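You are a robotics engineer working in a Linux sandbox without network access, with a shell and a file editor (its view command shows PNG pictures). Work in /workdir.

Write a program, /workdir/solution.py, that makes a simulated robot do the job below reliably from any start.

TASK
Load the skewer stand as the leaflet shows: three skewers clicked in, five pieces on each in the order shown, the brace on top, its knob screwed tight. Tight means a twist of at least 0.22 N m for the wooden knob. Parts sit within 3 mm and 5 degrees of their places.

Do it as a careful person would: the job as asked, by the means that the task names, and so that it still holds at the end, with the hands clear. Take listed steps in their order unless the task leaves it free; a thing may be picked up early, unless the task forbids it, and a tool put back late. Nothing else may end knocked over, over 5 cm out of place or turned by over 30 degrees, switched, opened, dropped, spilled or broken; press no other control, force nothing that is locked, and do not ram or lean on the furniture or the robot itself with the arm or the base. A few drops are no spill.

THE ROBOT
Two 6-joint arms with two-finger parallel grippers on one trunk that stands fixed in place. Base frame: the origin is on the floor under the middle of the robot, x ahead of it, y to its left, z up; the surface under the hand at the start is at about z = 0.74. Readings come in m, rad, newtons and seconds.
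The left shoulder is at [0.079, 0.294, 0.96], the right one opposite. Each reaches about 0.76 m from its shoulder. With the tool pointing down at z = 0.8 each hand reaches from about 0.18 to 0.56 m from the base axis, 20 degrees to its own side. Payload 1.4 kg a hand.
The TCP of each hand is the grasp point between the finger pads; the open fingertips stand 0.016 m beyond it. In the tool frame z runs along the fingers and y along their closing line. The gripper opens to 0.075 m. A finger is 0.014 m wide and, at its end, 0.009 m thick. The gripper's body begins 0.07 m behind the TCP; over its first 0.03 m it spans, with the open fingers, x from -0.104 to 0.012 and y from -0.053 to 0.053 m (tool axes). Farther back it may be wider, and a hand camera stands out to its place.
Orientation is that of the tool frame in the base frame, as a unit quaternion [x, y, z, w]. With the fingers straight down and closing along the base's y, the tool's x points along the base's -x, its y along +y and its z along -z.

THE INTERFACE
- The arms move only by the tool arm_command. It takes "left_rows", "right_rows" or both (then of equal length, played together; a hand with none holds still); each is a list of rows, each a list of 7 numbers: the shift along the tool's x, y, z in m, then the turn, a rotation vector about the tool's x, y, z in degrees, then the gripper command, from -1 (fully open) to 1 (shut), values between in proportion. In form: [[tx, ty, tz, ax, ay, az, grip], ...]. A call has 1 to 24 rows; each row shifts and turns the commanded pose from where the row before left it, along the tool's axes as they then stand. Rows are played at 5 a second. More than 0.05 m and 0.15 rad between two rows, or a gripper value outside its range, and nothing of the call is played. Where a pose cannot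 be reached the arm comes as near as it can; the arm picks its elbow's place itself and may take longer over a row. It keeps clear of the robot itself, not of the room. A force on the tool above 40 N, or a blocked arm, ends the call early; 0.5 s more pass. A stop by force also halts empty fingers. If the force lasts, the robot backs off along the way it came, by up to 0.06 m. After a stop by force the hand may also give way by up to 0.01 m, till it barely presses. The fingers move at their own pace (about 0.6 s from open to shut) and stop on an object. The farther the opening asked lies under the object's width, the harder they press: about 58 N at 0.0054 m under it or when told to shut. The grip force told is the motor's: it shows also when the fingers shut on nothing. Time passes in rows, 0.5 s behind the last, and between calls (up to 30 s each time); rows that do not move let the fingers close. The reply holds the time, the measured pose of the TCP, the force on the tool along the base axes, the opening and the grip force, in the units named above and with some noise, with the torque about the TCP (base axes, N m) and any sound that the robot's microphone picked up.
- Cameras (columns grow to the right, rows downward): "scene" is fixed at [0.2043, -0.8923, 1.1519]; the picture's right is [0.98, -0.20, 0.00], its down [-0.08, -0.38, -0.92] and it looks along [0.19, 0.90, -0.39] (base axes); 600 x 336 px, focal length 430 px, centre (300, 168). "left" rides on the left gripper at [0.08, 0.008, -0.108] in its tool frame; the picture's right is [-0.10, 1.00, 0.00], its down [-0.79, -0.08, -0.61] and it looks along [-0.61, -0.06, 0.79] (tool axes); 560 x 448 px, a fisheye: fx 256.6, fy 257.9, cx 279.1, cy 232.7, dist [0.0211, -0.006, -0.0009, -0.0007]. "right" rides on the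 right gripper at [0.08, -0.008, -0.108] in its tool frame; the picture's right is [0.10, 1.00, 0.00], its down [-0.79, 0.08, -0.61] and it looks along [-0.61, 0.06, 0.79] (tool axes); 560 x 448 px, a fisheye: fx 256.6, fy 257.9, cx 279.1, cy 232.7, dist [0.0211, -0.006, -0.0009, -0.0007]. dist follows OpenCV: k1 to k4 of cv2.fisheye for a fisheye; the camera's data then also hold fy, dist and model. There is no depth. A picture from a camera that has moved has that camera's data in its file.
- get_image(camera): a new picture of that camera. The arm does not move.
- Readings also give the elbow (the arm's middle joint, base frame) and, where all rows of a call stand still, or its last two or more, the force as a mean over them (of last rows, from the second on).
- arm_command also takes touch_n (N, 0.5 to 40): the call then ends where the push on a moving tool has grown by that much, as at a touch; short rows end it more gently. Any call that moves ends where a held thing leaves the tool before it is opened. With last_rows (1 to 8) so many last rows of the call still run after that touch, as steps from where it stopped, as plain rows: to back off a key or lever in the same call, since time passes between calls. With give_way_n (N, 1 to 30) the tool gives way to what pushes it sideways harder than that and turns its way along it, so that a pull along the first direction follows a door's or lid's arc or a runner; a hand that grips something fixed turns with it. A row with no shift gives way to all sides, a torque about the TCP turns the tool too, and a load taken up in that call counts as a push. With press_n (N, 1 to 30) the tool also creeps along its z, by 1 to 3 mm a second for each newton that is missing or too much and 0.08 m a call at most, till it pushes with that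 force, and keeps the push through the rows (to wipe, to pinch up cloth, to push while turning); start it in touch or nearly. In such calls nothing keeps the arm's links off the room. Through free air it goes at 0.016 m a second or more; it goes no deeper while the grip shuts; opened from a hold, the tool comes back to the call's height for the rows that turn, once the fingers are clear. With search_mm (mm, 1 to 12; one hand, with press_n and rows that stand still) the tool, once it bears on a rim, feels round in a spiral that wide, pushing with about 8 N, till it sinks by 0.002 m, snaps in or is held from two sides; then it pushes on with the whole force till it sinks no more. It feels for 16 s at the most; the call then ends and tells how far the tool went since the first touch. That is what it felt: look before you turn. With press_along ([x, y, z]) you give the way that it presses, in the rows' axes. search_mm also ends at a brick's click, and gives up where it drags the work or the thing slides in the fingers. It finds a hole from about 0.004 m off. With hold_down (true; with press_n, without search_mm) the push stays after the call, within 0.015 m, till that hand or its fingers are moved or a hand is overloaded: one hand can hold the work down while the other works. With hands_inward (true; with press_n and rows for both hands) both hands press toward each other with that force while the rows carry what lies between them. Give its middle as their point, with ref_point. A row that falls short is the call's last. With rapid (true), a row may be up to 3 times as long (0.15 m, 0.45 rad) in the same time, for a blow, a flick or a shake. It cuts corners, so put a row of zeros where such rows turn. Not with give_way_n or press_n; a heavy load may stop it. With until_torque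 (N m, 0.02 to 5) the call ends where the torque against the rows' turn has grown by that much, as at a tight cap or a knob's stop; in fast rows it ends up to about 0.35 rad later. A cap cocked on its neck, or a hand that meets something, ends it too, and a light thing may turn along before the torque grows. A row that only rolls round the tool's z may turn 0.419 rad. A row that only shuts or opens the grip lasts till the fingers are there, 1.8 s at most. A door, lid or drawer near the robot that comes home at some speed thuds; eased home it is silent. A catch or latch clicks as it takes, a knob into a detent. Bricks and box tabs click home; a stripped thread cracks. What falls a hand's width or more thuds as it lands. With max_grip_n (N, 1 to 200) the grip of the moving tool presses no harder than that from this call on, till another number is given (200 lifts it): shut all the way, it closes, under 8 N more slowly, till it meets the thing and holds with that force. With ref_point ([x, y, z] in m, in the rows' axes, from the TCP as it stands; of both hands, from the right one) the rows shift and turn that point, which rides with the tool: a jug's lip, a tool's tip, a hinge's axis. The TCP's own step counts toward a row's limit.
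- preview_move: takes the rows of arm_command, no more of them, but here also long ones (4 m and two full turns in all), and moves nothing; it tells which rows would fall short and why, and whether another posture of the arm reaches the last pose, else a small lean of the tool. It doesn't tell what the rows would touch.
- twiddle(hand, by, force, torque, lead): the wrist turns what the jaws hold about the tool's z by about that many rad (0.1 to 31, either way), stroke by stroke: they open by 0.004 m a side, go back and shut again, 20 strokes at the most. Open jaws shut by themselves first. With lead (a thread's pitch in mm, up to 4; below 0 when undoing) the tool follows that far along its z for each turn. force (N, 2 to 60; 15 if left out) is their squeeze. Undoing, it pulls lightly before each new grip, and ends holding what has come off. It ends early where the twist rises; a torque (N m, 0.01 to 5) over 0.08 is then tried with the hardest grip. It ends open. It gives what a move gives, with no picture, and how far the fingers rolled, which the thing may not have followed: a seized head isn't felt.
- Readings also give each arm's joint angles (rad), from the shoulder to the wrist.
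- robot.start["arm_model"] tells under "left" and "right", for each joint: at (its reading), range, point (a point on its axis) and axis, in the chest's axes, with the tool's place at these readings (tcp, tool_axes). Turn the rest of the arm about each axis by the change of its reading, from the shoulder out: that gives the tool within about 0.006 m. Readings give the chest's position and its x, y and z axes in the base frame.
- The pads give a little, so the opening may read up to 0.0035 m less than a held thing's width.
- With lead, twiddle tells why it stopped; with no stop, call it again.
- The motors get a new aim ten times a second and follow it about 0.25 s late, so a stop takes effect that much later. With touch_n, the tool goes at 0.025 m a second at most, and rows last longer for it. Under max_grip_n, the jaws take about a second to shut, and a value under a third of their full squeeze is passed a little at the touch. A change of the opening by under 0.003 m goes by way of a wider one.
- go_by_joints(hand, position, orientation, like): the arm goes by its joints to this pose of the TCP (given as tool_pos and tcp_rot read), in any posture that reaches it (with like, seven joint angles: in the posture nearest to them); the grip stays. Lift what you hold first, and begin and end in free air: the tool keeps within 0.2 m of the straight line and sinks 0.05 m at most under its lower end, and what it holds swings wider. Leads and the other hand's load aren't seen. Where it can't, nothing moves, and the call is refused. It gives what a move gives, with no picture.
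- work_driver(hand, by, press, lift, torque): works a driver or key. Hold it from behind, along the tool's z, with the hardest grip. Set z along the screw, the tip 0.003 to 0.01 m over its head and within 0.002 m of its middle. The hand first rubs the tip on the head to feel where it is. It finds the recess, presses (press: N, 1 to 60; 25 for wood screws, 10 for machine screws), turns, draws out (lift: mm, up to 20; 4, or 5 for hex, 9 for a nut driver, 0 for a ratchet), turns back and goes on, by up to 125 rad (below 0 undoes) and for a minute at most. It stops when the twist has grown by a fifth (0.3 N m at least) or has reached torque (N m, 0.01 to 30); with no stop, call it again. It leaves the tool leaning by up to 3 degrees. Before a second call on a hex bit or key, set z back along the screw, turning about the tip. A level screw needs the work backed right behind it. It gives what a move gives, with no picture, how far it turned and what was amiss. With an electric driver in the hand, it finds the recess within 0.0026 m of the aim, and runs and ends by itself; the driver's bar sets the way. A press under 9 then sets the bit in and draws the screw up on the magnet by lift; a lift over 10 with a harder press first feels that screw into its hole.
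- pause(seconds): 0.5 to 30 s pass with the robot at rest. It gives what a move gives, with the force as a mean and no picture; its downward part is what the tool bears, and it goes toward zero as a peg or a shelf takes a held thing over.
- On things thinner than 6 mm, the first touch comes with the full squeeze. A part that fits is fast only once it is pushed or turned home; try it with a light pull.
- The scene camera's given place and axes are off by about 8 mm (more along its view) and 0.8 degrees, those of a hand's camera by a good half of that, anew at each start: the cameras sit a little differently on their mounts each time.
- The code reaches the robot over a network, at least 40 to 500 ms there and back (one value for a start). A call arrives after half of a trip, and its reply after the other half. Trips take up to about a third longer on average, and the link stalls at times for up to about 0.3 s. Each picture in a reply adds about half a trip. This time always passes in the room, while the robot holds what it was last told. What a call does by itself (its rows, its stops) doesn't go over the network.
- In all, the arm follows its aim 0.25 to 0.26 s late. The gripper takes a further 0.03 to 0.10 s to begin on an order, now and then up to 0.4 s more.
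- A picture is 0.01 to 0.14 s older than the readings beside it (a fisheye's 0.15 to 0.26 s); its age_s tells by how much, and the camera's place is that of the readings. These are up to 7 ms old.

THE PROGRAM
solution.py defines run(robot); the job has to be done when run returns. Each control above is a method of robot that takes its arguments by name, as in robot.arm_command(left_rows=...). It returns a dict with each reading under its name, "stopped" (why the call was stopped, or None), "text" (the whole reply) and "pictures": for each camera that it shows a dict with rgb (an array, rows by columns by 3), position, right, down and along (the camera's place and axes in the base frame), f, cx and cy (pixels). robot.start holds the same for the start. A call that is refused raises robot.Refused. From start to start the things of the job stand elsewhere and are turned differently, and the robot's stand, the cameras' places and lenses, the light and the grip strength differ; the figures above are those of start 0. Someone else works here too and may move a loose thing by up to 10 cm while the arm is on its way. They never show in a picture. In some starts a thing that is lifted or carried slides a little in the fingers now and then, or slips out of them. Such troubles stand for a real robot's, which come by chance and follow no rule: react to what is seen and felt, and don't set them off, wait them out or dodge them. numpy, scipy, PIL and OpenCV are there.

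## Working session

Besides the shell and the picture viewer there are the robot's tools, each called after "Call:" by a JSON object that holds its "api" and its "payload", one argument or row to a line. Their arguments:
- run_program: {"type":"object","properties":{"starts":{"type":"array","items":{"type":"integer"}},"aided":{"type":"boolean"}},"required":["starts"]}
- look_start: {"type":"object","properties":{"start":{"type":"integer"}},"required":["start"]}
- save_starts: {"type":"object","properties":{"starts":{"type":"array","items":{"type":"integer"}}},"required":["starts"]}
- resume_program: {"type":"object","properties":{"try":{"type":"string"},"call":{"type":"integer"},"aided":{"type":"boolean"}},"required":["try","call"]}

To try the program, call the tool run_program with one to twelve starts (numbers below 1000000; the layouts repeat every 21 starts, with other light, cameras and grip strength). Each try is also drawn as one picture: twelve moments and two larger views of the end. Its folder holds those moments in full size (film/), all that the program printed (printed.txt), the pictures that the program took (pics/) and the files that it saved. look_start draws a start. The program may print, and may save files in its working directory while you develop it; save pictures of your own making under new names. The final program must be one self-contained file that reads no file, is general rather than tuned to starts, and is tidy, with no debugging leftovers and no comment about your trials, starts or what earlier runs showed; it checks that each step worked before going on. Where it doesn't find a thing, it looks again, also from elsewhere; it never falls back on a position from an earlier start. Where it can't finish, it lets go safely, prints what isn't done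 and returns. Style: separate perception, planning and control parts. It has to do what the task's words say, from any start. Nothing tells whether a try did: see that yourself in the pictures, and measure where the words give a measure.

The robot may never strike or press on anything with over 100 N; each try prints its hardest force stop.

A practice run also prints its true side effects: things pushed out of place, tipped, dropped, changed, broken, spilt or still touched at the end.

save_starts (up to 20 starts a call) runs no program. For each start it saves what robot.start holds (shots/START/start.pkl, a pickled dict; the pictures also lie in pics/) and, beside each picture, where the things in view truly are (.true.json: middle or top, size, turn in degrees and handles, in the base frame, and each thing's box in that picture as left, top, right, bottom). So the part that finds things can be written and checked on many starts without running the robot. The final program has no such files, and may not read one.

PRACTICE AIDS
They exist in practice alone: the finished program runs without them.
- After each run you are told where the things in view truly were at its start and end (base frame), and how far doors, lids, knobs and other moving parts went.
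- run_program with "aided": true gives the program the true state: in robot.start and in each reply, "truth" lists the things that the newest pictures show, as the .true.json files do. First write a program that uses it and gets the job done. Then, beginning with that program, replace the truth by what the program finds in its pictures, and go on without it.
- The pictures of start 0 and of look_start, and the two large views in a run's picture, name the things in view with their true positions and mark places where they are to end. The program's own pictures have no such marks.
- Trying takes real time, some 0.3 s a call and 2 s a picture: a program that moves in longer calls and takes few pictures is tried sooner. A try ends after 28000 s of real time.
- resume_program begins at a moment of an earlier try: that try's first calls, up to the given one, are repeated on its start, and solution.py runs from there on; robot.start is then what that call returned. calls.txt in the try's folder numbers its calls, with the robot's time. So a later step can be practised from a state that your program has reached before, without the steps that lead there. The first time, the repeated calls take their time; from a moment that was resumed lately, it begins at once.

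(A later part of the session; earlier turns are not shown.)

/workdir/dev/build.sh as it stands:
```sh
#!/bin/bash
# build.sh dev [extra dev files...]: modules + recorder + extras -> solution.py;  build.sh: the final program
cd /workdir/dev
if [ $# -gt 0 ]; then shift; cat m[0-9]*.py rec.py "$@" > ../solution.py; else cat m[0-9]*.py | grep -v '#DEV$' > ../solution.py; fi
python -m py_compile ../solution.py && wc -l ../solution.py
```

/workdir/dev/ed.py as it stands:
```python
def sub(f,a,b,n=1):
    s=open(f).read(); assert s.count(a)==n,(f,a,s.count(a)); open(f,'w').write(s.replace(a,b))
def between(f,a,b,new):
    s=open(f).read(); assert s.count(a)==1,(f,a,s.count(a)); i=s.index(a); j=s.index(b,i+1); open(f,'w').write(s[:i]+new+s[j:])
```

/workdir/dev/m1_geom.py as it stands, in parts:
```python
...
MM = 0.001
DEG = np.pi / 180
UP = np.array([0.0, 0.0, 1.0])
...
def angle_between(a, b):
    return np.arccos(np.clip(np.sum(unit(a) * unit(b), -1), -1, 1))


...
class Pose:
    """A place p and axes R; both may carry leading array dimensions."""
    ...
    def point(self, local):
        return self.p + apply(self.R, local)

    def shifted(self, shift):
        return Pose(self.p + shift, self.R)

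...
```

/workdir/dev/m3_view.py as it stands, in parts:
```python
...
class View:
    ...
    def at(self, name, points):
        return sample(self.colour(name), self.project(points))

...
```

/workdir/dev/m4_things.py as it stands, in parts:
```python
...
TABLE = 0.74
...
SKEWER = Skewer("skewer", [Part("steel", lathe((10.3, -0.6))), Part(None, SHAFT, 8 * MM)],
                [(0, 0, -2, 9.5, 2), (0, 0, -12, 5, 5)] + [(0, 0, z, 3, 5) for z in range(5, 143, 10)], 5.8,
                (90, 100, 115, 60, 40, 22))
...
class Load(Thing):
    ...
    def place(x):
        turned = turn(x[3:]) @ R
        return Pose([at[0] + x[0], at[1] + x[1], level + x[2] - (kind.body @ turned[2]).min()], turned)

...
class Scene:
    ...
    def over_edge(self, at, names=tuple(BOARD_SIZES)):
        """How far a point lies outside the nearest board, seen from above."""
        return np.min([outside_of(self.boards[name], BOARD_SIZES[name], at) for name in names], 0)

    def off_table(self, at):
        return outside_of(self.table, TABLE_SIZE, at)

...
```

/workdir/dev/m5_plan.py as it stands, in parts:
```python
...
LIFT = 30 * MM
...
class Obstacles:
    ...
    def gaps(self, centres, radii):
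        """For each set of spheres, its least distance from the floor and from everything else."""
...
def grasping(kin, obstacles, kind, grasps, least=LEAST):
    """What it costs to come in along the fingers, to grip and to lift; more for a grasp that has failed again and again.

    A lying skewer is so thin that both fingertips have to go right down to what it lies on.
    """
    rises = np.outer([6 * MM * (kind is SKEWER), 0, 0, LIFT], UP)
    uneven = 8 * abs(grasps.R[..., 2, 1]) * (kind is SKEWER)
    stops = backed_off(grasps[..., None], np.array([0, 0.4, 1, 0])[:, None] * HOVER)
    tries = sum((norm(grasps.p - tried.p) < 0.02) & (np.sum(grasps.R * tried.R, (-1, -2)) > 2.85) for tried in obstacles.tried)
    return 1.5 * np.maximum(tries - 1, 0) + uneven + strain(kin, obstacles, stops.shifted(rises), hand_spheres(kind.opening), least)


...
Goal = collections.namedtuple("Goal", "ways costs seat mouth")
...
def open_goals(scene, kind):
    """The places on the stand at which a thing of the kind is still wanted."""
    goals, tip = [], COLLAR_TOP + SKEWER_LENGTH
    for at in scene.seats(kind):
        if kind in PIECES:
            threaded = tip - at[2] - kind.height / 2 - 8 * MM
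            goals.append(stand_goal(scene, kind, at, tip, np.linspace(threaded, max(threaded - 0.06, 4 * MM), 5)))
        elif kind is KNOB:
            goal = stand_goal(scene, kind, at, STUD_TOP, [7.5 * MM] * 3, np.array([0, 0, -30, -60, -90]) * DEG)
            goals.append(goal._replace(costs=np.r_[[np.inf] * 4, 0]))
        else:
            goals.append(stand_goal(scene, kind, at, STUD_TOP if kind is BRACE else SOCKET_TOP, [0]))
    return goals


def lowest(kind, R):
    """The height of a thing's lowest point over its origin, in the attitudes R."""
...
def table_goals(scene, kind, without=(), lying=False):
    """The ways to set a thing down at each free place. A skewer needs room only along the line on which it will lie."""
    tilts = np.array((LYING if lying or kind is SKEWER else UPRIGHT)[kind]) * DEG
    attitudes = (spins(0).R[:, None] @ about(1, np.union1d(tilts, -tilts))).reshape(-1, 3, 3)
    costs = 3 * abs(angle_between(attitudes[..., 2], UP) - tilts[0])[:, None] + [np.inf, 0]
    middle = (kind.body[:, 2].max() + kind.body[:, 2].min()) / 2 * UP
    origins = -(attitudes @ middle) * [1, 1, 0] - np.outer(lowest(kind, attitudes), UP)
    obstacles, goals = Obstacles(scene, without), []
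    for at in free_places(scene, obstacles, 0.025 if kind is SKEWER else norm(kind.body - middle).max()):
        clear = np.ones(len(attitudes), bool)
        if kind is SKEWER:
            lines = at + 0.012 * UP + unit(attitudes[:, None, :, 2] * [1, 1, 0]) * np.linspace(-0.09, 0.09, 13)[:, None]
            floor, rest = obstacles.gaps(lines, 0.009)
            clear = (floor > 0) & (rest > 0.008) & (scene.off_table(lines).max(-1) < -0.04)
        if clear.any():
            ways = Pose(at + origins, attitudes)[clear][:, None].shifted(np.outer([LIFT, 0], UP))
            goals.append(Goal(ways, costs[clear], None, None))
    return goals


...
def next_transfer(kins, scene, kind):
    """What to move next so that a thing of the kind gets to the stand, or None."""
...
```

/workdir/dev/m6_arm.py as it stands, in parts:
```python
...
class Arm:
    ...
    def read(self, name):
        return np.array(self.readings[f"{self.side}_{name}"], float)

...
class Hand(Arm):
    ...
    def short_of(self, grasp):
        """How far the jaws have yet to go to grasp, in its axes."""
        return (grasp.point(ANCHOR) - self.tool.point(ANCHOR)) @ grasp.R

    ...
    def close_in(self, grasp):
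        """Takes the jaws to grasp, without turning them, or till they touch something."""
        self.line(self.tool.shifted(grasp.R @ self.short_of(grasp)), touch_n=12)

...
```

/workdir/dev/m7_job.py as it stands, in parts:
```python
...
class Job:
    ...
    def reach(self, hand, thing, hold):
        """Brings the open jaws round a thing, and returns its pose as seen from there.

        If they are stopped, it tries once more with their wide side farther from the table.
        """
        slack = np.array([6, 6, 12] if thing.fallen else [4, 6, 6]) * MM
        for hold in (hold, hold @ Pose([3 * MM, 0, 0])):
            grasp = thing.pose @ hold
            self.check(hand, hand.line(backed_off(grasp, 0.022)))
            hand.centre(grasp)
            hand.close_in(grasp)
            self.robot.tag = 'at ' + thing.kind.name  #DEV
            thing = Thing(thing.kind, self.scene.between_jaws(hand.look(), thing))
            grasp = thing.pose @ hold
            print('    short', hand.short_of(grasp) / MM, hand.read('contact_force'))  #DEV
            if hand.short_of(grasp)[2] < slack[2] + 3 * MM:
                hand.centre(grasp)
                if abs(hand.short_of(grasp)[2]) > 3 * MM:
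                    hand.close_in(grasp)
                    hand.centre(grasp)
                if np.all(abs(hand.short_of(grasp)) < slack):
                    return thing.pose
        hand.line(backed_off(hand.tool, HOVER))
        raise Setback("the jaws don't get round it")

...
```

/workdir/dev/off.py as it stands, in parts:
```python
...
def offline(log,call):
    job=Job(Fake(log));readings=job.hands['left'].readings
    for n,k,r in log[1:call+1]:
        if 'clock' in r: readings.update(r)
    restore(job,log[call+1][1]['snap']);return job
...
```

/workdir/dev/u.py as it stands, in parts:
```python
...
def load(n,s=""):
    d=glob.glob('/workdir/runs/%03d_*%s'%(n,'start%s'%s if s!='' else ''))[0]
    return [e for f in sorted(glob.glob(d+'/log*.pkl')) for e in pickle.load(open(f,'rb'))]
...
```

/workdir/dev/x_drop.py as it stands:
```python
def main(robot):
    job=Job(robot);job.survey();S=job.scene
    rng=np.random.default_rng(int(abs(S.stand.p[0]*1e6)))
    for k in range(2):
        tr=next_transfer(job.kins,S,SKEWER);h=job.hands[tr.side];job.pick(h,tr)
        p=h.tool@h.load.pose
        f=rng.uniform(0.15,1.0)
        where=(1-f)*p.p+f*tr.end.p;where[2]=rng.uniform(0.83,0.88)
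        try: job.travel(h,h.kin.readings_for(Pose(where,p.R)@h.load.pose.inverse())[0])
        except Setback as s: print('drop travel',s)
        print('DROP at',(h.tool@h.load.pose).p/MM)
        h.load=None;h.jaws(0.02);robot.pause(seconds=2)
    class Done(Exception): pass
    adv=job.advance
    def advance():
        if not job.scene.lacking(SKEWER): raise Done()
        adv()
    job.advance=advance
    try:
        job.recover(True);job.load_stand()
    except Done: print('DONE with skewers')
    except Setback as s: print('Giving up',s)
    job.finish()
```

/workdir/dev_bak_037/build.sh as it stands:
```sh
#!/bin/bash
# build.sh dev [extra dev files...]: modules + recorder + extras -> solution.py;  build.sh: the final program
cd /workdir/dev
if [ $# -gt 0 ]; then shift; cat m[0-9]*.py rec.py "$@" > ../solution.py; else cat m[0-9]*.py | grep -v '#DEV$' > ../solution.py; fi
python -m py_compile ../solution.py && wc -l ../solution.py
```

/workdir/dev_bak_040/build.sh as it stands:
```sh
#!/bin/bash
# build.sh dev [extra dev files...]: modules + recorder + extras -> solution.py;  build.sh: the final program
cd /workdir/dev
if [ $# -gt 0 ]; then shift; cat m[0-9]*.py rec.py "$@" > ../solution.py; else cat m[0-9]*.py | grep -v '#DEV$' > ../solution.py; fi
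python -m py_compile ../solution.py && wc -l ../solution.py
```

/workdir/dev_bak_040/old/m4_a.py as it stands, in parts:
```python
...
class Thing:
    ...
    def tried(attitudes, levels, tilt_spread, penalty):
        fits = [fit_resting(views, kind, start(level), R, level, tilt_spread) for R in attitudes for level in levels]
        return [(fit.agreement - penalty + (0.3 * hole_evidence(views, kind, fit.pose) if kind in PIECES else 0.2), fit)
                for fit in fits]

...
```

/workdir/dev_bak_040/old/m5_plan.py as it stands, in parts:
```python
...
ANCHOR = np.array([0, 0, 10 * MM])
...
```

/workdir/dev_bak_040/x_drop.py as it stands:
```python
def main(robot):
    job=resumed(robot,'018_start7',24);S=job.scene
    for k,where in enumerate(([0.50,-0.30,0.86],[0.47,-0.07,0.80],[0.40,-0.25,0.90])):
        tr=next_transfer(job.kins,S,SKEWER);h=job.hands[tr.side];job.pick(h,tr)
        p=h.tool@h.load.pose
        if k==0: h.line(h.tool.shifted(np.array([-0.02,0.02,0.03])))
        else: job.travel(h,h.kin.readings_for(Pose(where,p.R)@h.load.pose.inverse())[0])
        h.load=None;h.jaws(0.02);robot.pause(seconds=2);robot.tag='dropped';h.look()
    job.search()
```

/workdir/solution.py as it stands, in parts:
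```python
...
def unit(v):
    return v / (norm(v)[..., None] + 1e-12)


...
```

View /workdir/v/a.png

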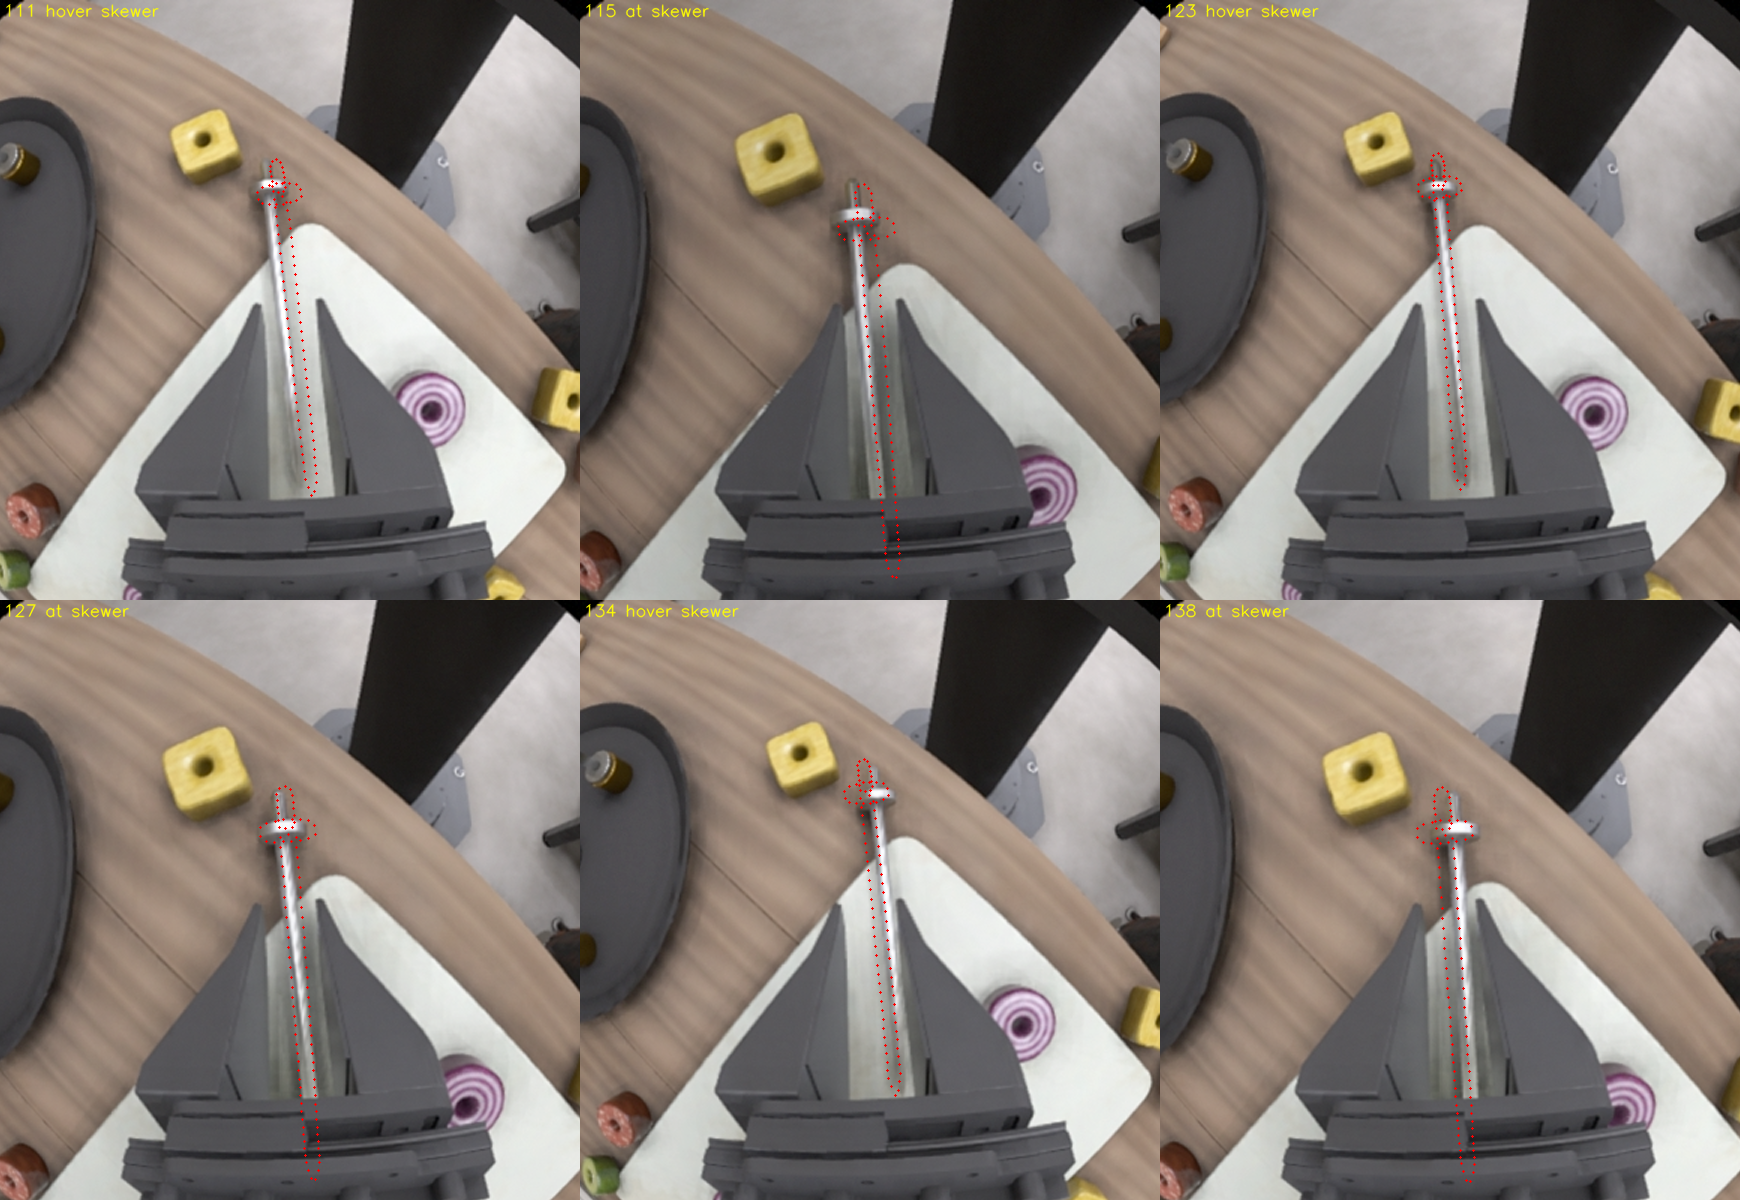

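```bash
cd /workdir/dev; cat > _e.py <<'EOF'
from ed import *
f='m5_plan.py'
sub(f,'''    A lying skewer is so thin that both fingertips have to go right down to what it lies on.
    """
    rises = np.outer([6 * MM * (kind is SKEWER), 0, 0, LIFT], UP)
    uneven = 8 * abs(grasps.R[..., 2, 1]) * (kind is SKEWER)
''','''    A lying skewer is so thin that both fingertips have to go right down to what it lies on, before the gripper's body does.
    """
    rises = np.outer([6 * MM * (kind is SKEWER), 0, 0, LIFT], UP)
    shallow = (grasps.p[..., 2] < TABLE + 0.035) & (angle_between(grasps.axis, -UP) > 32 * DEG)
    uneven = (8 * abs(grasps.R[..., 2, 1]) + 6 * shallow) * (kind is SKEWER)
''')
sub(f,'''            clear = (floor > 0) & (rest > 0.008) & (scene.off_table(lines).max(-1) < -0.04)
        if clear.any():
            ways = Pose(at + origins, attitudes)[clear][:, None].shifted(np.outer([LIFT, 0], UP))
            goals.append(Goal(ways, costs[clear], None, None))
''','''            level = np.ptp(np.sign(scene.over_edge(lines)), axis=-1) == 0
            clear = level & (floor > 0) & (rest > 0.008) & (scene.off_table(lines).max(-1) < -0.04)
        if clear.any():
            ways = Pose(at + origins, attitudes)[clear][:, None].shifted(np.outer([LIFT, 0], UP))
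            goals.append(Goal(ways, costs[clear] + (kind is SKEWER and at[2] > TABLE), None, None))
''')
sub(f,'''    """The ways to set a thing down at each free place. A skewer needs room only along the line on which it will lie."""
''','''    """The ways to set a thing down at each free place.

    A skewer needs room only along the line on which it will lie. Taking it up again from a board may shift the board.
    """
''')
f='m7_job.py'
sub(f,'''                if abs(hand.short_of(grasp)[2]) > 3 * MM:
''','''                if abs(hand.short_of(grasp)[2]) > 3 * MM and not landed:
''')
sub(f,'''            hand.close_in(grasp)
            self.robot.tag = 'at ' ''','''            hand.close_in(grasp)
            landed = thing.fallen and hand.read("contact_force")[2] > 4
            self.robot.tag = 'at ' ''')
EOF
python3 _e.py; grep -n "def angle_between" -A4 m1_geom.py; cat > _a.py <<'EOF'
from off import *
for r,s,c in [(45,7,138),(45,7,227),(45,11,119),(45,0,117),(45,0,221),(45,0,102),(45,2,108),(46,2,91),(46,2,108),(46,2,398),(46,5,95),(46,3,175)]:
    log=load(r,s);job=offline(log,c);S=job.scene;S.tried=S.tried[:-1]
    tr=next_transfer(job.kins,S,SKEWER)
    print(r,s,c,tr and (tr.side,'cost %.2f'%tr.cost,'hold %.0f'%(np.arcsin(-tr.hold.R[2,0])/DEG),'z',tr.hold.point(ANCHOR)[2]/MM,'to',tr.end.p/MM))
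EOF
time python3 _a.py
```

```text
51:def angle_between(a, b):
52-    return np.arccos(np.clip(np.sum(unit(a) * unit(b), -1), -1, 1))
53-
54-
55-def turn(vector):
45 7 138 ('right', 'cost 3.73', 'hold 64', 'z', np.float64(47.606671764461396), 'to', array([ 374.312, -120.258,  770.492]))
45 7 227 ('right', 'cost 4.12', 'hold 64', 'z', np.float64(47.606671764461396), 'to', array([ 374.855, -120.114,  770.492]))
45 11 119 ('right', 'cost 3.77', 'hold 64', 'z', np.float64(47.606671764461396), 'to', array([ 433.672, -182.164,  770.499]))
45 0 117 ('left', 'cost 3.96', 'hold 64', 'z', np.float64(47.606671764461396), 'to', array([ 294.998, -115.537,  770.511]))
45 0 221 ('right', 'cost 4.04', 'hold 64', 'z', np.float64(47.606671764461396), 'to', array([ 294.998, -115.537,  770.511]))
45 0 102 ('right', 'cost 5.64', 'hold 90', 'z', np.float64(47.0), 'to', array([ 242.078, -505.   ,  750.317]))
45 2 108 None
46 2 91 ('right', 'cost 5.75', 'hold 64', 'z', np.float64(29.606671764461396), 'to', array([ 501.523, -136.023,  770.498]))
46 2 108 ('left', 'cost 4.22', 'hold 64', 'z', np.float64(29.606671764461396), 'to', array([503.841, -25.196, 770.498]))
46 2 398 None
46 5 95 ('right', 'cost 6.05', 'hold 90', 'z', np.float64(47.0), 'to', array([ 251.848, -468.539,  750.317]))
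46 3 175 None
real	0m19.164s
user	0m18.570s
sys	0m0.664s
```

```bash
cd /workdir/dev; cat > _e.py <<'EOF'
from ed import *
f='m5_plan.py'
between(f,'''        clear = np.ones(len(attitudes), bool)
''','''    return goals


def rested''','''        clear, unsure = np.ones(len(attitudes), bool), np.zeros((len(attitudes), 1))
        if kind is SKEWER:
            lines = at + 0.012 * UP + unit(attitudes[:, None, :, 2] * [1, 1, 0]) * np.linspace(-0.09, 0.09, 13)[:, None]
            floor, rest = obstacles.gaps(lines, 0.009)
            clear = (floor > 0) & (rest > 0.008) & (scene.off_table(lines).max(-1) < -0.04)
            unsure += (at[2] > TABLE) + np.ptp(np.sign(scene.over_edge(lines)), axis=-1, keepdims=True) / 2
        if clear.any():
            ways = Pose(at + origins, attitudes)[clear][:, None].shifted(np.outer([LIFT, 0], UP))
            goals.append(Goal(ways, (costs + unsure)[clear], None, None))
''')
sub(f,'''    A skewer needs room only along the line on which it will lie. Taking it up again from a board may shift the board.
''','''    A skewer needs room only along the line on which it will lie, best on the table: a board may shift as it is taken again.
''')
EOF
python3 _e.py; time python3 _a.py; ./build.sh; cp -r /workdir/dev /workdir/dev_bak_047 2>/dev/null; rm -rf /workdir/dev_bak_047/cache; grep -c DEV ../solution.py; awk 'length>130' ../solution.py
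```

```text
45 7 138 ('right', 'cost 3.73', 'hold 64', 'z', np.float64(47.606671764461396), 'to', array([ 374.312, -120.258,  770.492]))
45 7 227 ('right', 'cost 4.12', 'hold 64', 'z', np.float64(47.606671764461396), 'to', array([ 374.855, -120.114,  770.492]))
45 11 119 ('right', 'cost 3.77', 'hold 64', 'z', np.float64(47.606671764461396), 'to', array([ 433.672, -182.164,  770.499]))
45 0 117 ('left', 'cost 3.96', 'hold 64', 'z', np.float64(47.606671764461396), 'to', array([ 294.998, -115.537,  770.511]))
45 0 221 ('right', 'cost 4.04', 'hold 64', 'z', np.float64(47.606671764461396), 'to', array([ 294.998, -115.537,  770.511]))
45 0 102 ('right', 'cost 5.64', 'hold 90', 'z', np.float64(47.0), 'to', array([ 242.078, -505.   ,  750.317]))
45 2 108 ('right', 'cost 9.36', 'hold 64', 'z', np.float64(94.97644488372693), 'to', array([333.436,  73.436, 760.317]))
46 2 91 ('right', 'cost 5.75', 'hold 64', 'z', np.float64(29.606671764461396), 'to', array([ 501.523, -136.023,  770.498]))
46 2 108 ('left', 'cost 4.22', 'hold 64', 'z', np.float64(29.606671764461396), 'to', array([503.841, -25.196, 770.498]))
46 2 398 ('right', 'cost 11.08', 'hold 64', 'z', np.float64(64.97644488372693), 'to', array([333.436,  73.436, 760.317]))
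46 5 95 ('right', 'cost 6.05', 'hold 90', 'z', np.float64(47.0), 'to', array([ 251.848, -468.539,  750.317]))
46 3 175 ('right', 'cost 9.10', 'hold 77', 'z', np.float64(28.14573729046505), 'to', array([ 366.126, -364.563,  760.317]))
2570 ../solution.py
0
                  if other.kind.skin and norm(other.pose.p - view.pose.p) < norm(sight) - 0.01 and norm(other.pose.p - at) > 0.015]
    return 1.5 * np.maximum(tries - 1, 0) + uneven + strain(kin, obstacles, stops.shifted(rises), hand_spheres(kind.opening), least)
    stops = Pose(np.outer([entry + OVERHEAD * (2 if kind is SKEWER else 1), entry - LEAD_IN, *rises], UP), about(2, np.asarray(turns)))
real	0m18.597s
user	0m18.079s
sys	0m0.680s
```

```bash
cd /workdir/dev; cp ../solution.py ../final_047.py; ./build.sh dev
```

```text
2684 ../solution.py
```

Call:
{"api": "run_program", "payload": {
  "starts": [500,501,502,503,504,505,506,507,508,509,510,511]
}}

```text
start 500: the program did not end by itself; ended at 608 s after 377 calls; force stops 0; side effects: none; picture: runs/047_start500/film.png
truly, at the start (base frame, m): skewer stand middle [0.465, -0.07, 0.831], turned -90.0 degrees; three-armed brace middle [0.407, -0.389, 0.773], turned -69.0 degrees; red onion piece middle [0.416, 0.135, 0.759], turned -91.0 degrees; red onion piece middle [0.59, 0.293, 0.759], turned 21.0 degrees; red onion piece middle [0.297, 0.252, 0.749], turned 103.0 degrees; pork cube middle [0.671, 0.216, 0.753], turned 31.0 degrees; pork cube middle [0.663, 0.328, 0.753], turned 31.0 degrees; pork cube middle [0.302, 0.029, 0.753], turned 35.0 degrees; pickle chunk middle [0.443, 0.348, 0.749], turned -25.0 degrees; pickle chunk middle [0.626, -0.075, 0.749], turned 113.0 degrees; pickle chunk middle [0.55, 0.194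, 0.759], turned 154.0 degrees; smoked sausage chunk middle [0.526, 0.348, 0.751], turned -16.0 degrees; smoked sausage chunk middle [0.365, 0.292, 0.761], turned -7.0 degrees; smoked sausage chunk middle [0.578, 0.079, 0.756], turned -174.0 degrees; pineapple chunk middle [0.338, 0.342, 0.75], turned -106.0 degrees; pineapple chunk middle [0.617, -0.008, 0.75], turned -136.0 degrees
truly, at the end (base frame, m): skewer stand middle [0.465, -0.07, 0.831], turned -90.0 degrees; three-armed brace middle [0.407, -0.388, 0.773], turned -69.0 degrees; red onion piece middle [0.497, -0.126, 0.779], turned -110.0 degrees; red onion piece middle [0.498, -0.014, 0.779], turned -14.0 degrees; red onion piece middle [0.401, -0.069, 0.779], turned -92.0 degrees; pork cube middle [0.498, -0.015, 0.802], turned -31.0 degrees; pork cube middle [0.402, -0.071, 0.802], turned -46.0 degrees; pork cube middle [0.496, -0.126, 0.802], turned -91.0 degrees; pickle chunk middle [0.498, -0.015, 0.825], turned -60.0 degrees; pickle chunk middle [0.498, -0.126, 0.825], turned 98.0 degrees; pickle chunk middle [0.401, -0.069, 0.825], turned 148.0 degrees; smoked sausage chunk middle [0.402, -0.07, 0.846], turned -55.0 degrees; smoked sausage chunk middle [0.366, 0.29, 0.761], turned -7.0 degrees; smoked sausage chunk middle [0.498, -0.015, 0.846], turned -140.0 degrees; pineapple chunk middle [0.338, 0.342, 0.75], turned -106.0 degrees; pineapple chunk middle [0.617, -0.008, 0.75], turned -136.0 degrees
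 -1.01] agree 0.87
    stand [3.97 1.92 2.92] [-0.29  0.31  0.21] agree 0.79
    miss [ 2.49 -1.58] height 11.8 lean 2.9
      aim [ 2.49 -1.58] twist 0.0 height 11.8
      aim [-1.07 -0.38] twist 0.0 height 15.1
    dipped 2.0 off [1.58 1.49] F [-1.7  0.4 -0.1]
    lowered 75.9 of 79.0 off [-2.17  1.44] F [-0.1  0.2  1. ] gap 30.1
    stand [ 1.95 -0.6   4.17] [-0.3   0.06  0.1 ] agree 0.77
    shows 0.8732881
[340 526s] sausage left [571.28  77.76 756.49] to [489.77 -16.24 850.  ] cost 0.81 tilt 27 hold 38
    ways ['22: 0.77', '20: 0.75', '3: 0.61', '81: 0.63']
    examine [-0.29  2.12 -0.58] tilt 22 agree 0.77
    at [-0.46 -1.58 -0.56] [-0.94  0.5   0.61] agree 0.71
    short [-0.85 -3.55  1.67] [-2.4  1.9 -0.5]
    gap 29.9 held [-0.97 -0.33  1.57]
    in hand [-2.4  -0.36  0.21] [-2.07  1.3   2.73] agree 0.73
    stand [2.53 0.81 2.84] [-0.13 -0.    0.39] agree 0.75
    miss [3.29 1.76] height 19.8 lean 2.3
      aim [0.93 0.5 ] twist 0.0 height 9.0
    in hand [-1.39 -0.57 -1.1 ] [ 0.13 -9.16  1.64] agree 0.90
    stand [2.09 1.33 2.45] [-0.02  0.07  0.66] agree 0.71
    miss [ 2.03 -0.36] height 9.7 lean 2.5
      aim [ 2.03 -0.36] twist 0.0 height 9.7
      aim [-0.23 -0.44] twist 0.0 height 10.7
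    dipped -2.2 off [0.72 0.08] F [ 0.3 -0.2 -0.5]
    lowered 73.1 of 79.0 off [-1.48 -1.51] F [-0.8  0.4  0.4] gap 30.0
    stand [2.27 0.46 2.69] [-0.11 -0.09  0.16] agree 0.71
    shows 0.8675308
[362 560s] sausage right [360.   290.27 762.66] to [ 488.86 -127.09  850.  ] cost 1.24 tilt 48 hold 48
    ways ['7: 0.24', '86: 0.58', '21: 0.55', '4: 0.21']
    examine [3.33 9.82 3.36] tilt 86 agree 0.58
Setback with the sausage: it lies otherwise than it seemed
[365 571s] sausage left [363.32 300.09 766.02] to [ 343.72 -231.28  755.4 ] cost 2.99 tilt 34 hold -52
    ways ['86: 0.62', '1: 0.93', '1: 0.93', '85: 0.62']
    examine [ -1.7  -10.82  -4.52] tilt 1 agree 0.93
Setback with the sausage: it lies otherwise than it seemed
[369 587s] sausage right [361.63 289.27 761.5 ] to [ 488.86 -127.09  850.  ] cost 2.22 tilt 48 hold 48
    ways ['3: 0.21', '85: 0.58', '32: 0.78', '2: 0.20']
    examine [-1.19  4.83  5.86] tilt 32 agree 0.78
Setback with the sausage: it lies otherwise than it seemed
[373 597s] sausage left [360.44 294.1  767.36] to [ 488.86 -127.09  886.  ] cost 3.66 tilt 17 hold 48
    ways ['16: 0.59', '3: 0.77', '49: 0.46', '93: 0.38']
    examine [-1.03 -3.4  -5.86] tilt 3 agree 0.77
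Setback with the sausage: it lies otherwise than it seemed

start 501: the program ran to its end; ended at 1024 s after 559 calls; force stops 0; side effects: none; picture: runs/047_start501/film.png
truly, at the start (base frame, m): skewer stand middle [0.465, -0.07, 0.831], turned -90.0 degrees; three-armed brace middle [0.533, -0.494, 0.75], turned 18.0 degrees; red onion piece middle [0.452, 0.256, 0.759], turned 149.0 degrees; red onion piece middle [0.692, 0.272, 0.749], turned -98.0 degrees; red onion piece middle [0.559, 0.139, 0.759], turned 137.0 degrees; pork cube middle [0.449, 0.341, 0.753], turned 96.0 degrees; pork cube middle [0.65, 0.35, 0.753], turned -107.0 degrees; pork cube middle [0.549, 0.258, 0.763], turned -29.0 degrees; pickle chunk middle [0.577, 0.349, 0.749], turned 123.0 degrees; pickle chunk middle [0.626, 0.047, 0.749], turned -126.0 degrees; pickle chunk middle [0.324, 0.282, 0.759], turned -41.0 degrees; smoked sausage chunk middle [0.499, 0.32, 0.756], turned 88.0 degrees; smoked sausage chunk middle [0.293, 0.18, 0.751], turned 126.0 degrees; smoked sausage chunk middle [0.633, 0.232, 0.761], turned 85.0 degrees; pineapple chunk middle [0.301, 0.101, 0.75], turned -173.0 degrees; pineapple chunk middle [0.491, 0.103, 0.76], turned 116.0 degrees
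truly, at the end (base frame, m): skewer stand middle [0.465, -0.07, 0.831], turned -90.0 degrees; three-armed brace middle [0.472, -0.084, 0.902], turned 30.0 degrees; red onion piece middle [0.401, -0.07, 0.779], turned 145.0 degrees; red onion piece middle [0.497, -0.015, 0.779], turned -132.0 degrees; red onion piece middle [0.497, -0.126, 0.779], turned 151.0 degrees; pork cube middle [0.498, -0.016, 0.802], turned 47.0 degrees; pork cube middle [0.496, -0.126, 0.802], turned -141.0 degrees; pork cube middle [0.402, -0.069, 0.802], turned -15.0 degrees; pickle chunk middle [0.401, -0.071, 0.825], turned 39.0 degrees; pickle chunk middle [0.497, -0.014, 0.825], turned -115.0 degrees; pickle chunk middle [0.498, -0.126, 0.825], turned -75.0 degrees; smoked sausage chunk middle [0.402, -0.07, 0.846], turned 0.0 degrees; smoked sausage chunk middle [0.497, -0.126, 0.846], turned 106.0 degrees; smoked sausage chunk middle [0.498, -0.015, 0.846], turned 66.0 degrees; pineapple chunk middle [0.401, -0.07, 0.867], turned -180.0 degrees; pineapple chunk middle [0.498, -0.126, 0.867], turned 119.0 degrees
mine [-5.15 -4.87  1.77] tilt 0 agree 0.77
    at [-0.24  3.02  0.85] [-1.26 -1.24 -0.1 ] agree 0.77
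    short [1.63 1.06 0.17] [-1.5  0.6  0. ]
    gap 33.2 held [0.58 0.09 0.46]
    in hand [-2.04  0.    0.76] [-0.48 -0.66  0.3 ] agree 0.66
    stand [0.32 4.03 1.72] [ 0.6  -0.1  -0.18] agree 0.51
    miss [1.47 1.48] height 26.2 lean 1.5
      aim [3.15 3.65] twist 0.0 height 6.4
      aim [-0.59  0.13] twist 0.0 height 7.7
    in hand [-2.06  0.01  1.36] [-0.6   0.1   1.77] agree 0.67
    stand [0.45 4.35 1.84] [ 0.71 -0.02 -0.05] agree 0.49
    miss [-0.29  0.11] height 7.1 lean 0.8
      aim [-0.29  0.11] twist 0.0 height 7.1
    dipped 4.4 off [ 0.3  -1.34] F [ 0.9  0.1 -0.6]
    thread: below mouth 4.4 then 5.2 [-0.5 -1.6 -1.6]
    stand [-1.21 -2.14  2.66] [-0.01  0.45 -0.09] agree 0.55
    shows 0.7554523
    stand [1.02 5.22 2.41] [ 1.04 -0.3  -0.36] agree 0.57
[489] tighten right angle 2.44 tilt 20 [468.06 -72.59 946.38]
    stroke [465.53 -71.1  200.2 ] F [-1.6 -4.  -0.6] M [ 0.47 -0.33  0.01]
    stroke [466.55 -72.28 208.29] F [ 0.3 -0.4 -0.1] M [-0.39  0.26  0.06]
    stroke [467.05 -72.87 207.01] F [ 0.5 -1.3  1.2] M [-0.34  0.26  0.07]
    stroke [467.01 -73.43 206.44] F [-1.2 -1.6  0.7] M [-0.2   0.1   0.05]
    stroke [467.34 -72.7  205.22] F [-0.4 -2.2  0.7] M [-0.13  0.08  0.05]
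    stroke [467.8  -73.75 204.63] F [-2.4 -3.4 -1.4] M [ 0.15 -0.19  0.05]
    stroke [466.26 -72.14 206.02] F [1.  0.2 1.2] M [-0.3   0.22  0.06]
    stroke [466.42 -72.54 203.25] F [-0.8 -2.  -0.1] M [ 0.   -0.01  0.02]
    stroke [467.42 -73.26 202.49] F [ 0.6 -1.8  1.3] M [-0.09  0.1   0.05]
    stroke [467.02 -72.61 202.21] F [ 1.4  0.  -0.1] M [-0.38  0.35  0.05]
    stroke [466.82 -71.98 201.19] F [-0.3 -1.3 -2.2] M [-0.05  0.    0.03]
    stroke [466.73 -72.54 203.36] F [ 1.  -0.6  0.3] M [-0.41  0.33  0.06]
    stroke [466.96 -72.38 201.8 ] F [ 1.4 -1.  -0.3] M [-0.44  0.39  0.  ]
    stroke [468.18 -73.76 200.78] F [-2.  -3.2  0.5] M [ 0.01 -0.06  0.04]
    > 548 stopped in row 18 (right hand): the torque grew by the amount asked; the commanded pose is now the measured on
    stroke [468.09 -74.83 200.67] F [-0.2 -0.5  1.6] M [ 0.26 -0.08 -0.1 ]
      twist 0.21 [ 0.19 -0.12  0.11] az 81.5
      twist 0.28 [ 0.17 -0.05  0.18] az 81.5
      twist 0.34 [ 0.25 -0.05  0.24] az 81.2
      twist 0.37 [0.02 0.05 0.27] az 80.3
      twist 0.39 [-0.17  0.03  0.29] az 79.8
      twist 0.50 [ 0.11 -0.03  0.4 ] az 78.5
The stand is loaded and its knob is tight.

start 502: the program ran to its end; ended at 749 s after 427 calls; force stops 0; side effects: none; picture: runs/047_start502/film.png
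truly, at the start (base frame, m): skewer stand middle [0.465, -0.07, 0.831], turned -90.0 degrees; three-armed brace middle [0.402, -0.352, 0.773], turned -92.0 degrees; red onion piece middle [0.416, 0.135, 0.759], turned -91.0 degrees; red onion piece middle [0.31, 0.353, 0.749], turned 73.0 degrees; red onion piece middle [0.367, 0.237, 0.759], turned 171.0 degrees; pork cube middle [0.674, 0.334, 0.753], turned 58.0 degrees; pork cube middle [0.654, 0.203, 0.759], turned 117.0 degrees; pork cube middle [0.536, 0.367, 0.753], turned 20.0 degrees; pickle chunk middle [0.512, 0.073, 0.749], turned -71.0 degrees; pickle chunk middle [0.292, -0.013, 0.749], turned 178.0 degrees; pickle chunk middle [0.368, 0.319, 0.755], turned -92.0 degrees; smoked sausage chunk middle [0.436, 0.244, 0.761], turned 80.0 degrees; smoked sausage chunk middle [0.603, 0.347, 0.751], turned 13.0 degrees; smoked sausage chunk middle [0.539, 0.255, 0.761], turned -170.0 degrees; pineapple chunk middle [0.294, 0.056, 0.75], turned -71.0 degrees; pineapple chunk middle [0.354, 0.135, 0.76], turned -101.0 degrees
truly, at the end (base frame, m): skewer stand middle [0.465, -0.07, 0.831], turned -90.0 degrees; three-armed brace middle [0.402, -0.352, 0.773], turned -92.0 degrees; red onion piece middle [0.497, -0.125, 0.779], turned -111.0 degrees; red onion piece middle [0.497, -0.014, 0.779], turned -21.0 degrees; red onion piece middle [0.401, -0.07, 0.779], turned 161.0 degrees; pork cube middle [0.498, -0.126, 0.802], turned 35.0 degrees; pork cube middle [0.723, 0.19, 0.753], turned 122.0 degrees; pork cube middle [0.402, -0.07, 0.802], turned -74.0 degrees; pickle chunk middle [0.512, 0.073, 0.749], turned -71.0 degrees; pickle chunk middle [0.292, -0.013, 0.749], turned 178.0 degrees;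 pickle chunk middle [0.368, 0.319, 0.755], turned -92.0 degrees; smoked sausage chunk middle [0.436, 0.244, 0.761], turned 80.0 degrees; smoked sausage chunk middle [0.603, 0.347, 0.751], turned 13.0 degrees; smoked sausage chunk middle [0.539, 0.255, 0.761], turned -170.0 degrees; pineapple chunk middle [0.294, 0.056, 0.75], turned -71.0 degrees; pineapple chunk middle [0.354, 0.135, 0.76], turned -101.0 degrees
51.33] tilt 0 score 0.80 4
    new knob [ 656.35 -398.91  765.42] tilt 0 score 0.87 4
search 375 11 {'skewer': 0, 'onion': 0, 'pork': 1, 'pickle': 3, 'sausage': 3, 'pineapple': 3, 'brace': 1, 'knob': 1}
Setback with the pork: there is no way to take it
    follow stand [-0.24 -0.98  0.  ] [0.59, 0.42, 0.43, 0.46, 0.52, 0.59, 0.51, 0.44, 0.44, 0.44, 0.42]
    new sausage [548.71 248.78 762.77] tilt 0 score 1.19 4
    new pineapple [438.53 295.43 761.59] tilt 0 score 1.12 4
    new pineapple [363.01 130.04 761.33] tilt 0 score 1.09 4
    new pineapple [301.86  52.83 751.08] tilt 0 score 1.09 4
    new sausage [447.31 238.92 761.8 ] tilt 0 score 1.07 4
    new pickle [519.53  67.02 749.36] tilt 0 score 1.06 4
    new pickle [299.36 -16.09 748.88] tilt 0 score 1.06 4
    new pickle [379.65 313.61 752.22] tilt 29 score 1.03 4
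    new pork [733.5  180.64 753.62] tilt 0 score 0.93 4
    new sausage [613.85 339.8  751.82] tilt 0 score 0.74 4
    new knob [ 654.31 -399.82  765.88] tilt 0 score 0.89 4
search 401 12 {'skewer': 0, 'onion': 0, 'pork': 1, 'pickle': 3, 'sausage': 3, 'pineapple': 3, 'brace': 1, 'knob': 1}
Setback with the pork: there is no way to take it
    follow stand [-0.68  0.1   0.  ] [0.58, 0.4, 0.4, 0.41, 0.5, 0.58, 0.49, 0.42, 0.4, 0.4, 0.4]
    new pineapple [363.26 130.53 761.04] tilt 0 score 1.14 4
    new pineapple [438.46 295.43 761.48] tilt 0 score 1.13 4
    new pickle [519.64  67.02 749.51] tilt 0 score 1.11 4
    new sausage [549.69 249.07 761.83] tilt 0 score 1.11 4
    new pineapple [302.    53.05 751.48] tilt 0 score 1.07 4
    new sausage [446.63 239.09 762.15] tilt 0 score 1.16 3
    new pickle [299.18 -15.61 749.53] tilt 0 score 1.04 4
    new pickle [379.56 314.12 752.21] tilt 32 score 0.98 4
    new pork [735.25 180.78 752.32] tilt 0 score 0.90 4
    new sausage [614.6  340.04 751.18] tilt 0 score 0.80 4
    new knob [ 656.01 -399.3   765.8 ] tilt 0 score 0.80 4
search 426 12 {'skewer': 0, 'onion': 0, 'pork': 1, 'pickle': 3, 'sausage': 3, 'pineapple': 3, 'brace': 1, 'knob': 1}
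Traceback (most recent call last):
  File "solution.py", line 2613, in run
    job.work()
    ~~~~~~~~^^
  File "solution.py", line 2196, in work
    self.load_stand()
    ~~~~~~~~~~~~~~~^^
  File "solution.py", line 2206, in load_stand
    raise Setback(f"no {kind.name} is to be had")
<run_path>.Setback: no pork is to be had
Giving up: no pork is to be had
Not done: 1 x pork, 3 x pickle, 3 x sausage, 3 x pineapple, 1 x brace, 1 x knob, tightening the knob

start 503: the program ran to its end; ended at 1150 s after 593 calls; force stops 0; side effects: none; picture: runs/047_start503/film.png
truly, at the start (base frame, m): skewer stand middle [0.365, -0.12, 0.831], turned -90.0 degrees; three-armed brace middle [0.28, -0.424, 0.773], turned -88.0 degrees; red onion piece middle [0.345, 0.237, 0.759], turned -117.0 degrees; red onion piece middle [0.209, 0.224, 0.755], turned 100.0 degrees; red onion piece middle [0.469, 0.281, 0.749], turned 68.0 degrees; pork cube middle [0.526, -0.018, 0.753], turned 40.0 degrees; pork cube middle [0.542, 0.285, 0.753], turned 70.0 degrees; pork cube middle [0.398, 0.031, 0.759], turned 126.0 degrees; pickle chunk middle [0.268, 0.235, 0.759], turned 85.0 degrees; pickle chunk middle [0.421, 0.138, 0.759], turned 13.0 degrees; pickle chunk middle [0.192, 0.006, 0.749], turned -6.0 degrees; smoked sausage chunk middle [0.402, 0.285, 0.751], turned -92.0 degrees; smoked sausage chunk middle [0.477, 0.116, 0.761], turned 30.0 degrees; smoked sausage chunk middle [0.472, 0.018, 0.756], turned 1.0 degrees; pineapple chunk middle [0.265, 0.307, 0.75], turned 55.0 degrees; pineapple chunk middle [0.254, 0.085, 0.76], turned -101.0 degrees
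truly, at the end (base frame, m): skewer stand middle [0.365, -0.12, 0.831], turned -90.0 degrees; three-armed brace middle [0.349, -0.121, 0.902], turned -90.0 degrees; red onion piece middle [0.398, -0.176, 0.779], turned -152.0 degrees; red onion piece middle [0.397, -0.065, 0.779], turned 86.0 degrees; red onion piece middle [0.301, -0.12, 0.779], turned 124.0 degrees; pork cube middle [0.397, -0.176, 0.802], turned 30.0 degrees; pork cube middle [0.3, -0.119, 0.802], turned -93.0 degrees; pork cube middle [0.396, -0.064, 0.802], turned 108.0 degrees; pickle chunk middle [0.3, -0.119, 0.825], turned 42.0 degrees; pickle chunk middle [0.396, -0.064, 0.825], turned -1.0 degrees; pickle chunk middle [0.397, -0.176, 0.825], turned -99.0 degrees; smoked sausage chunk middle [0.397, -0.063, 0.846], turned -78.0 degrees; smoked sausage chunk middle [0.3, -0.12, 0.846], turned -29.0 degrees; smoked sausage chunk middle [0.398, -0.175, 0.846], turned 103.0 degrees; pineapple chunk middle [0.397, -0.065, 0.867], turned 60.0 degrees; pineapple chunk middle [0.397, -0.176, 0.867], turned -164.0 degrees
 [ 0.54  0.14 -1.13] [-0.44 -0.41 -0.33] agree 0.65
[497 902s] knob right [ 537.4  -401.6   766.89] to [ 360.17 -115.23  944.  ] cost 0.17 tilt 18 hold 18
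    ways ['0: 0.91', '72: 0.61', '23: 0.61', '28: 0.61']
    examine [-2.05 -1.85  0.11] tilt 0 agree 0.91
    at [ 0.81  2.84 -0.54] [-0.   -0.05  0.17] agree 0.81
    short [-2.69  1.04  0.53] [-1.8 -0.4  0.1]
    gap 34.1 held [ 1.26  0.05 -0.22]
    in hand [-0.96  1.01  1.99] [-2.2  -0.    4.63] agree 0.88
    stand [-0.09  2.5   1.58] [ 0.22 -0.21 -0.06] agree 0.71
    miss [-0.21  1.78] height 20.8 lean 3.0
      aim [2.31 0.82] twist 0.0 height 6.5
      aim [-1.03 -0.01] twist 0.0 height 7.2
    in hand [-0.69  0.93  1.55] [-2.13 26.37 -2.32] agree 0.90
    stand [0.32 1.4  1.35] [ 0.24 -0.17 -0.18] agree 0.70
    miss [-0.56 -0.48] height 7.8 lean 1.1
      aim [-0.56 -0.48] twist 0.0 height 7.8
      aim [ 1.02 -0.41] twist 0.0 height 7.7
      aim [-0.26 -0.41] twist 0.0 height 7.7
    dipped 4.0 off [-0.55  1.49] F [-0.7 -0.3 -0.9]
    thread: below mouth 4.0 then 6.1 [-1.5 -2.4 -1.8]
    stand [ 1.23 -0.83  1.46] [ 0.26 -0.23  0.21] agree 0.69
    shows 0.7205642
    stand [0.46 1.64 1.75] [ 0.37 -0.4  -0.2 ] agree 0.48
[520] tighten right angle 3.49 tilt 0 [ 359.2  -114.9   945.74]
    stroke [ 359.91 -114.29  206.83] F [ 1.3  1.2 -0.1] M [-0.03 -0.02  0.04]
    stroke [ 360.06 -113.75  207.3 ] F [1.9 1.5 1.3] M [-0.16  0.34  0.05]
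    stroke [ 360.21 -115.1   203.29] F [ 0.2 -0.8 -0.3] M [ 0.01 -0.03  0.06]
    stroke [ 359.53 -113.35  205.01] F [-0.5 -0.2  0.3] M [ 0.13 -0.27  0.05]
    stroke [ 359.84 -114.6   203.47] F [1.1 1.2 0.3] M [0.01 0.02 0.07]
    stroke [ 359.83 -115.13  203.  ] F [ 1.6 -0.5  1. ] M [-0.04  0.11  0.08]
    stroke [ 359.34 -112.96  203.65] F [1.7 1.6 0.3] M [-0.05  0.01  0.04]
    stroke [ 359.99 -115.03  201.34] F [1.5 0.9 0.5] M [-0.07  0.07  0.06]
    stroke [ 359.61 -113.31  201.34] F [1.3 1.2 1.3] M [-0.03 -0.02  0.01]
    stroke [ 359.37 -113.81  199.68] F [ 0.8  1.1 -0.6] M [-0.11  0.31  0.06]
    > 583 stopped in row 13 (right hand): the torque grew by the amount asked; the commanded pose is now the measured on
    stroke [ 359.79 -117.33  199.72] F [-1.3  1.9  2.3] M [-0.07 -0.23 -0.07]
      twist 0.17 [-0.09 -0.12  0.1 ] az 144.9
      twist 0.20 [-0.08 -0.1   0.13] az 144.8
      twist 0.37 [-0.01 -0.04  0.3 ] az 144.5
      twist 0.31 [0.03 0.04 0.24] az 144.3
      twist 0.51 [ 0.04 -0.07  0.44] az 143.8
The stand is loaded and its knob is tight.

start 504: the program ran to its end; ended at 1154 s after 676 calls; force stops 0; side effects: none; picture: runs/047_start504/film.png
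truly, at the start (base frame, m): skewer stand middle [0.365, -0.12, 0.831], turned -90.0 degrees; three-armed brace middle [0.282, -0.38, 0.773], turned -94.0 degrees; red onion piece middle [0.273, 0.31, 0.749], turned -139.0 degrees; red onion piece middle [0.554, 0.164, 0.754], turned 95.0 degrees; red onion piece middle [0.523, -0.075, 0.749], turned 141.0 degrees; pork cube middle [0.387, 0.277, 0.753], turned -17.0 degrees; pork cube middle [0.504, 0.086, 0.763], turned -90.0 degrees; pork cube middle [0.433, 0.21, 0.763], turned -72.0 degrees; pickle chunk middle [0.332, 0.233, 0.759], turned 105.0 degrees; pickle chunk middle [0.421, 0.028, 0.749], turned 18.0 degrees; pickle chunk middle [0.501, 0.169, 0.759], turned -7.0 degrees; smoked sausage chunk middle [0.532, 0.03, 0.756], turned -173.0 degrees; smoked sausage chunk middle [0.436, 0.083, 0.761], turned 81.0 degrees; smoked sausage chunk middle [0.444, 0.149, 0.761], turned -100.0 degrees; pineapple chunk middle [0.213, 0.287, 0.75], turned 79.0 degrees; pineapple chunk middle [0.469, 0.277, 0.75], turned -141.0 degrees
truly, at the end (base frame, m): skewer stand middle [0.341, -0.155, 0.831], turned -88.0 degrees; three-armed brace middle [0.324, -0.155, 0.902], turned -89.0 degrees; red onion piece middle [0.277, -0.157, 0.779], turned 9.0 degrees; red onion piece middle [0.372, -0.098, 0.779], turned 34.0 degrees; red onion piece middle [0.374, -0.209, 0.779], turned 43.0 degrees; pork cube middle [0.277, -0.156, 0.802], turned -165.0 degrees; pork cube middle [0.373, -0.21, 0.802], turned -14.0 degrees; pork cube middle [0.371, -0.099, 0.802], turned -180.0 degrees; pickle chunk middle [0.276, -0.155, 0.825], turned 70.0 degrees; pickle chunk middle [0.373, -0.21, 0.825], turned -82.0 degrees;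 pickle chunk middle [0.371, -0.098, 0.825], turned -10.0 degrees; smoked sausage chunk middle [0.371, -0.098, 0.846], turned -151.0 degrees; smoked sausage chunk middle [0.373, -0.21, 0.846], turned 62.0 degrees; smoked sausage chunk middle [0.277, -0.155, 0.846], turned -149.0 degrees; pineapple chunk middle [0.372, -0.098, 0.867], turned 153.0 degrees; pineapple chunk middle [0.374, -0.208, 0.867], turned -150.0 degrees
 -215.86  766.64] to [ 335.05 -150.49  944.  ] cost 0.09 tilt 10 hold 10
    ways ['1: 0.88', '1: 0.88', '63: 0.73', '45: 0.81']
    examine [2.47 0.98 0.36] tilt 1 agree 0.88
    at [0.61 1.54 1.51] [ 0.01 -0.27 -0.11] agree 0.92
    short [ 1.74  3.37 -0.63] [-1.4 -0.1  0.7]
    gap 33.4 held [ 0.43  1.71 -0.35]
    in hand [-0.72  0.22  0.72] [ -0.93 -26.05   3.56] agree 0.89
    stand [0.53 3.1  0.5 ] [ 0.32 -0.41 -0.1 ] agree 0.80
    miss [0.33 2.83] height 23.4 lean 1.8
      aim [-0.62  1.54] twist 0.0 height 8.0
      aim [-0.19 -0.35] twist 0.0 height 8.5
    in hand [-0.61  0.15  0.53] [ -1.14 -25.74   2.93] agree 0.87
    stand [0.75 2.35 0.54] [ 0.3  -0.35 -0.23] agree 0.77
    miss [ 0.24 -0.72] height 8.6 lean 0.4
      aim [ 0.24 -0.72] twist 0.0 height 8.6
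      aim [-0.23  0.21] twist 0.0 height 8.6
    dipped 4.2 off [ 1.27 -0.56] F [-0.4 -1.4  0.6]
    thread: below mouth 4.2 then 6.0 [-0.4  0.2  1.1]
    stand [ 2.27 -1.46  0.44] [-0.03 -0.64  0.12] agree 0.77
    shows 0.71393514
    stand [0.65 2.5  1.14] [ 0.41 -0.46 -0.1 ] agree 0.52
[599] tighten right angle 3.32 tilt 0 [ 334.07 -149.44  945.13]
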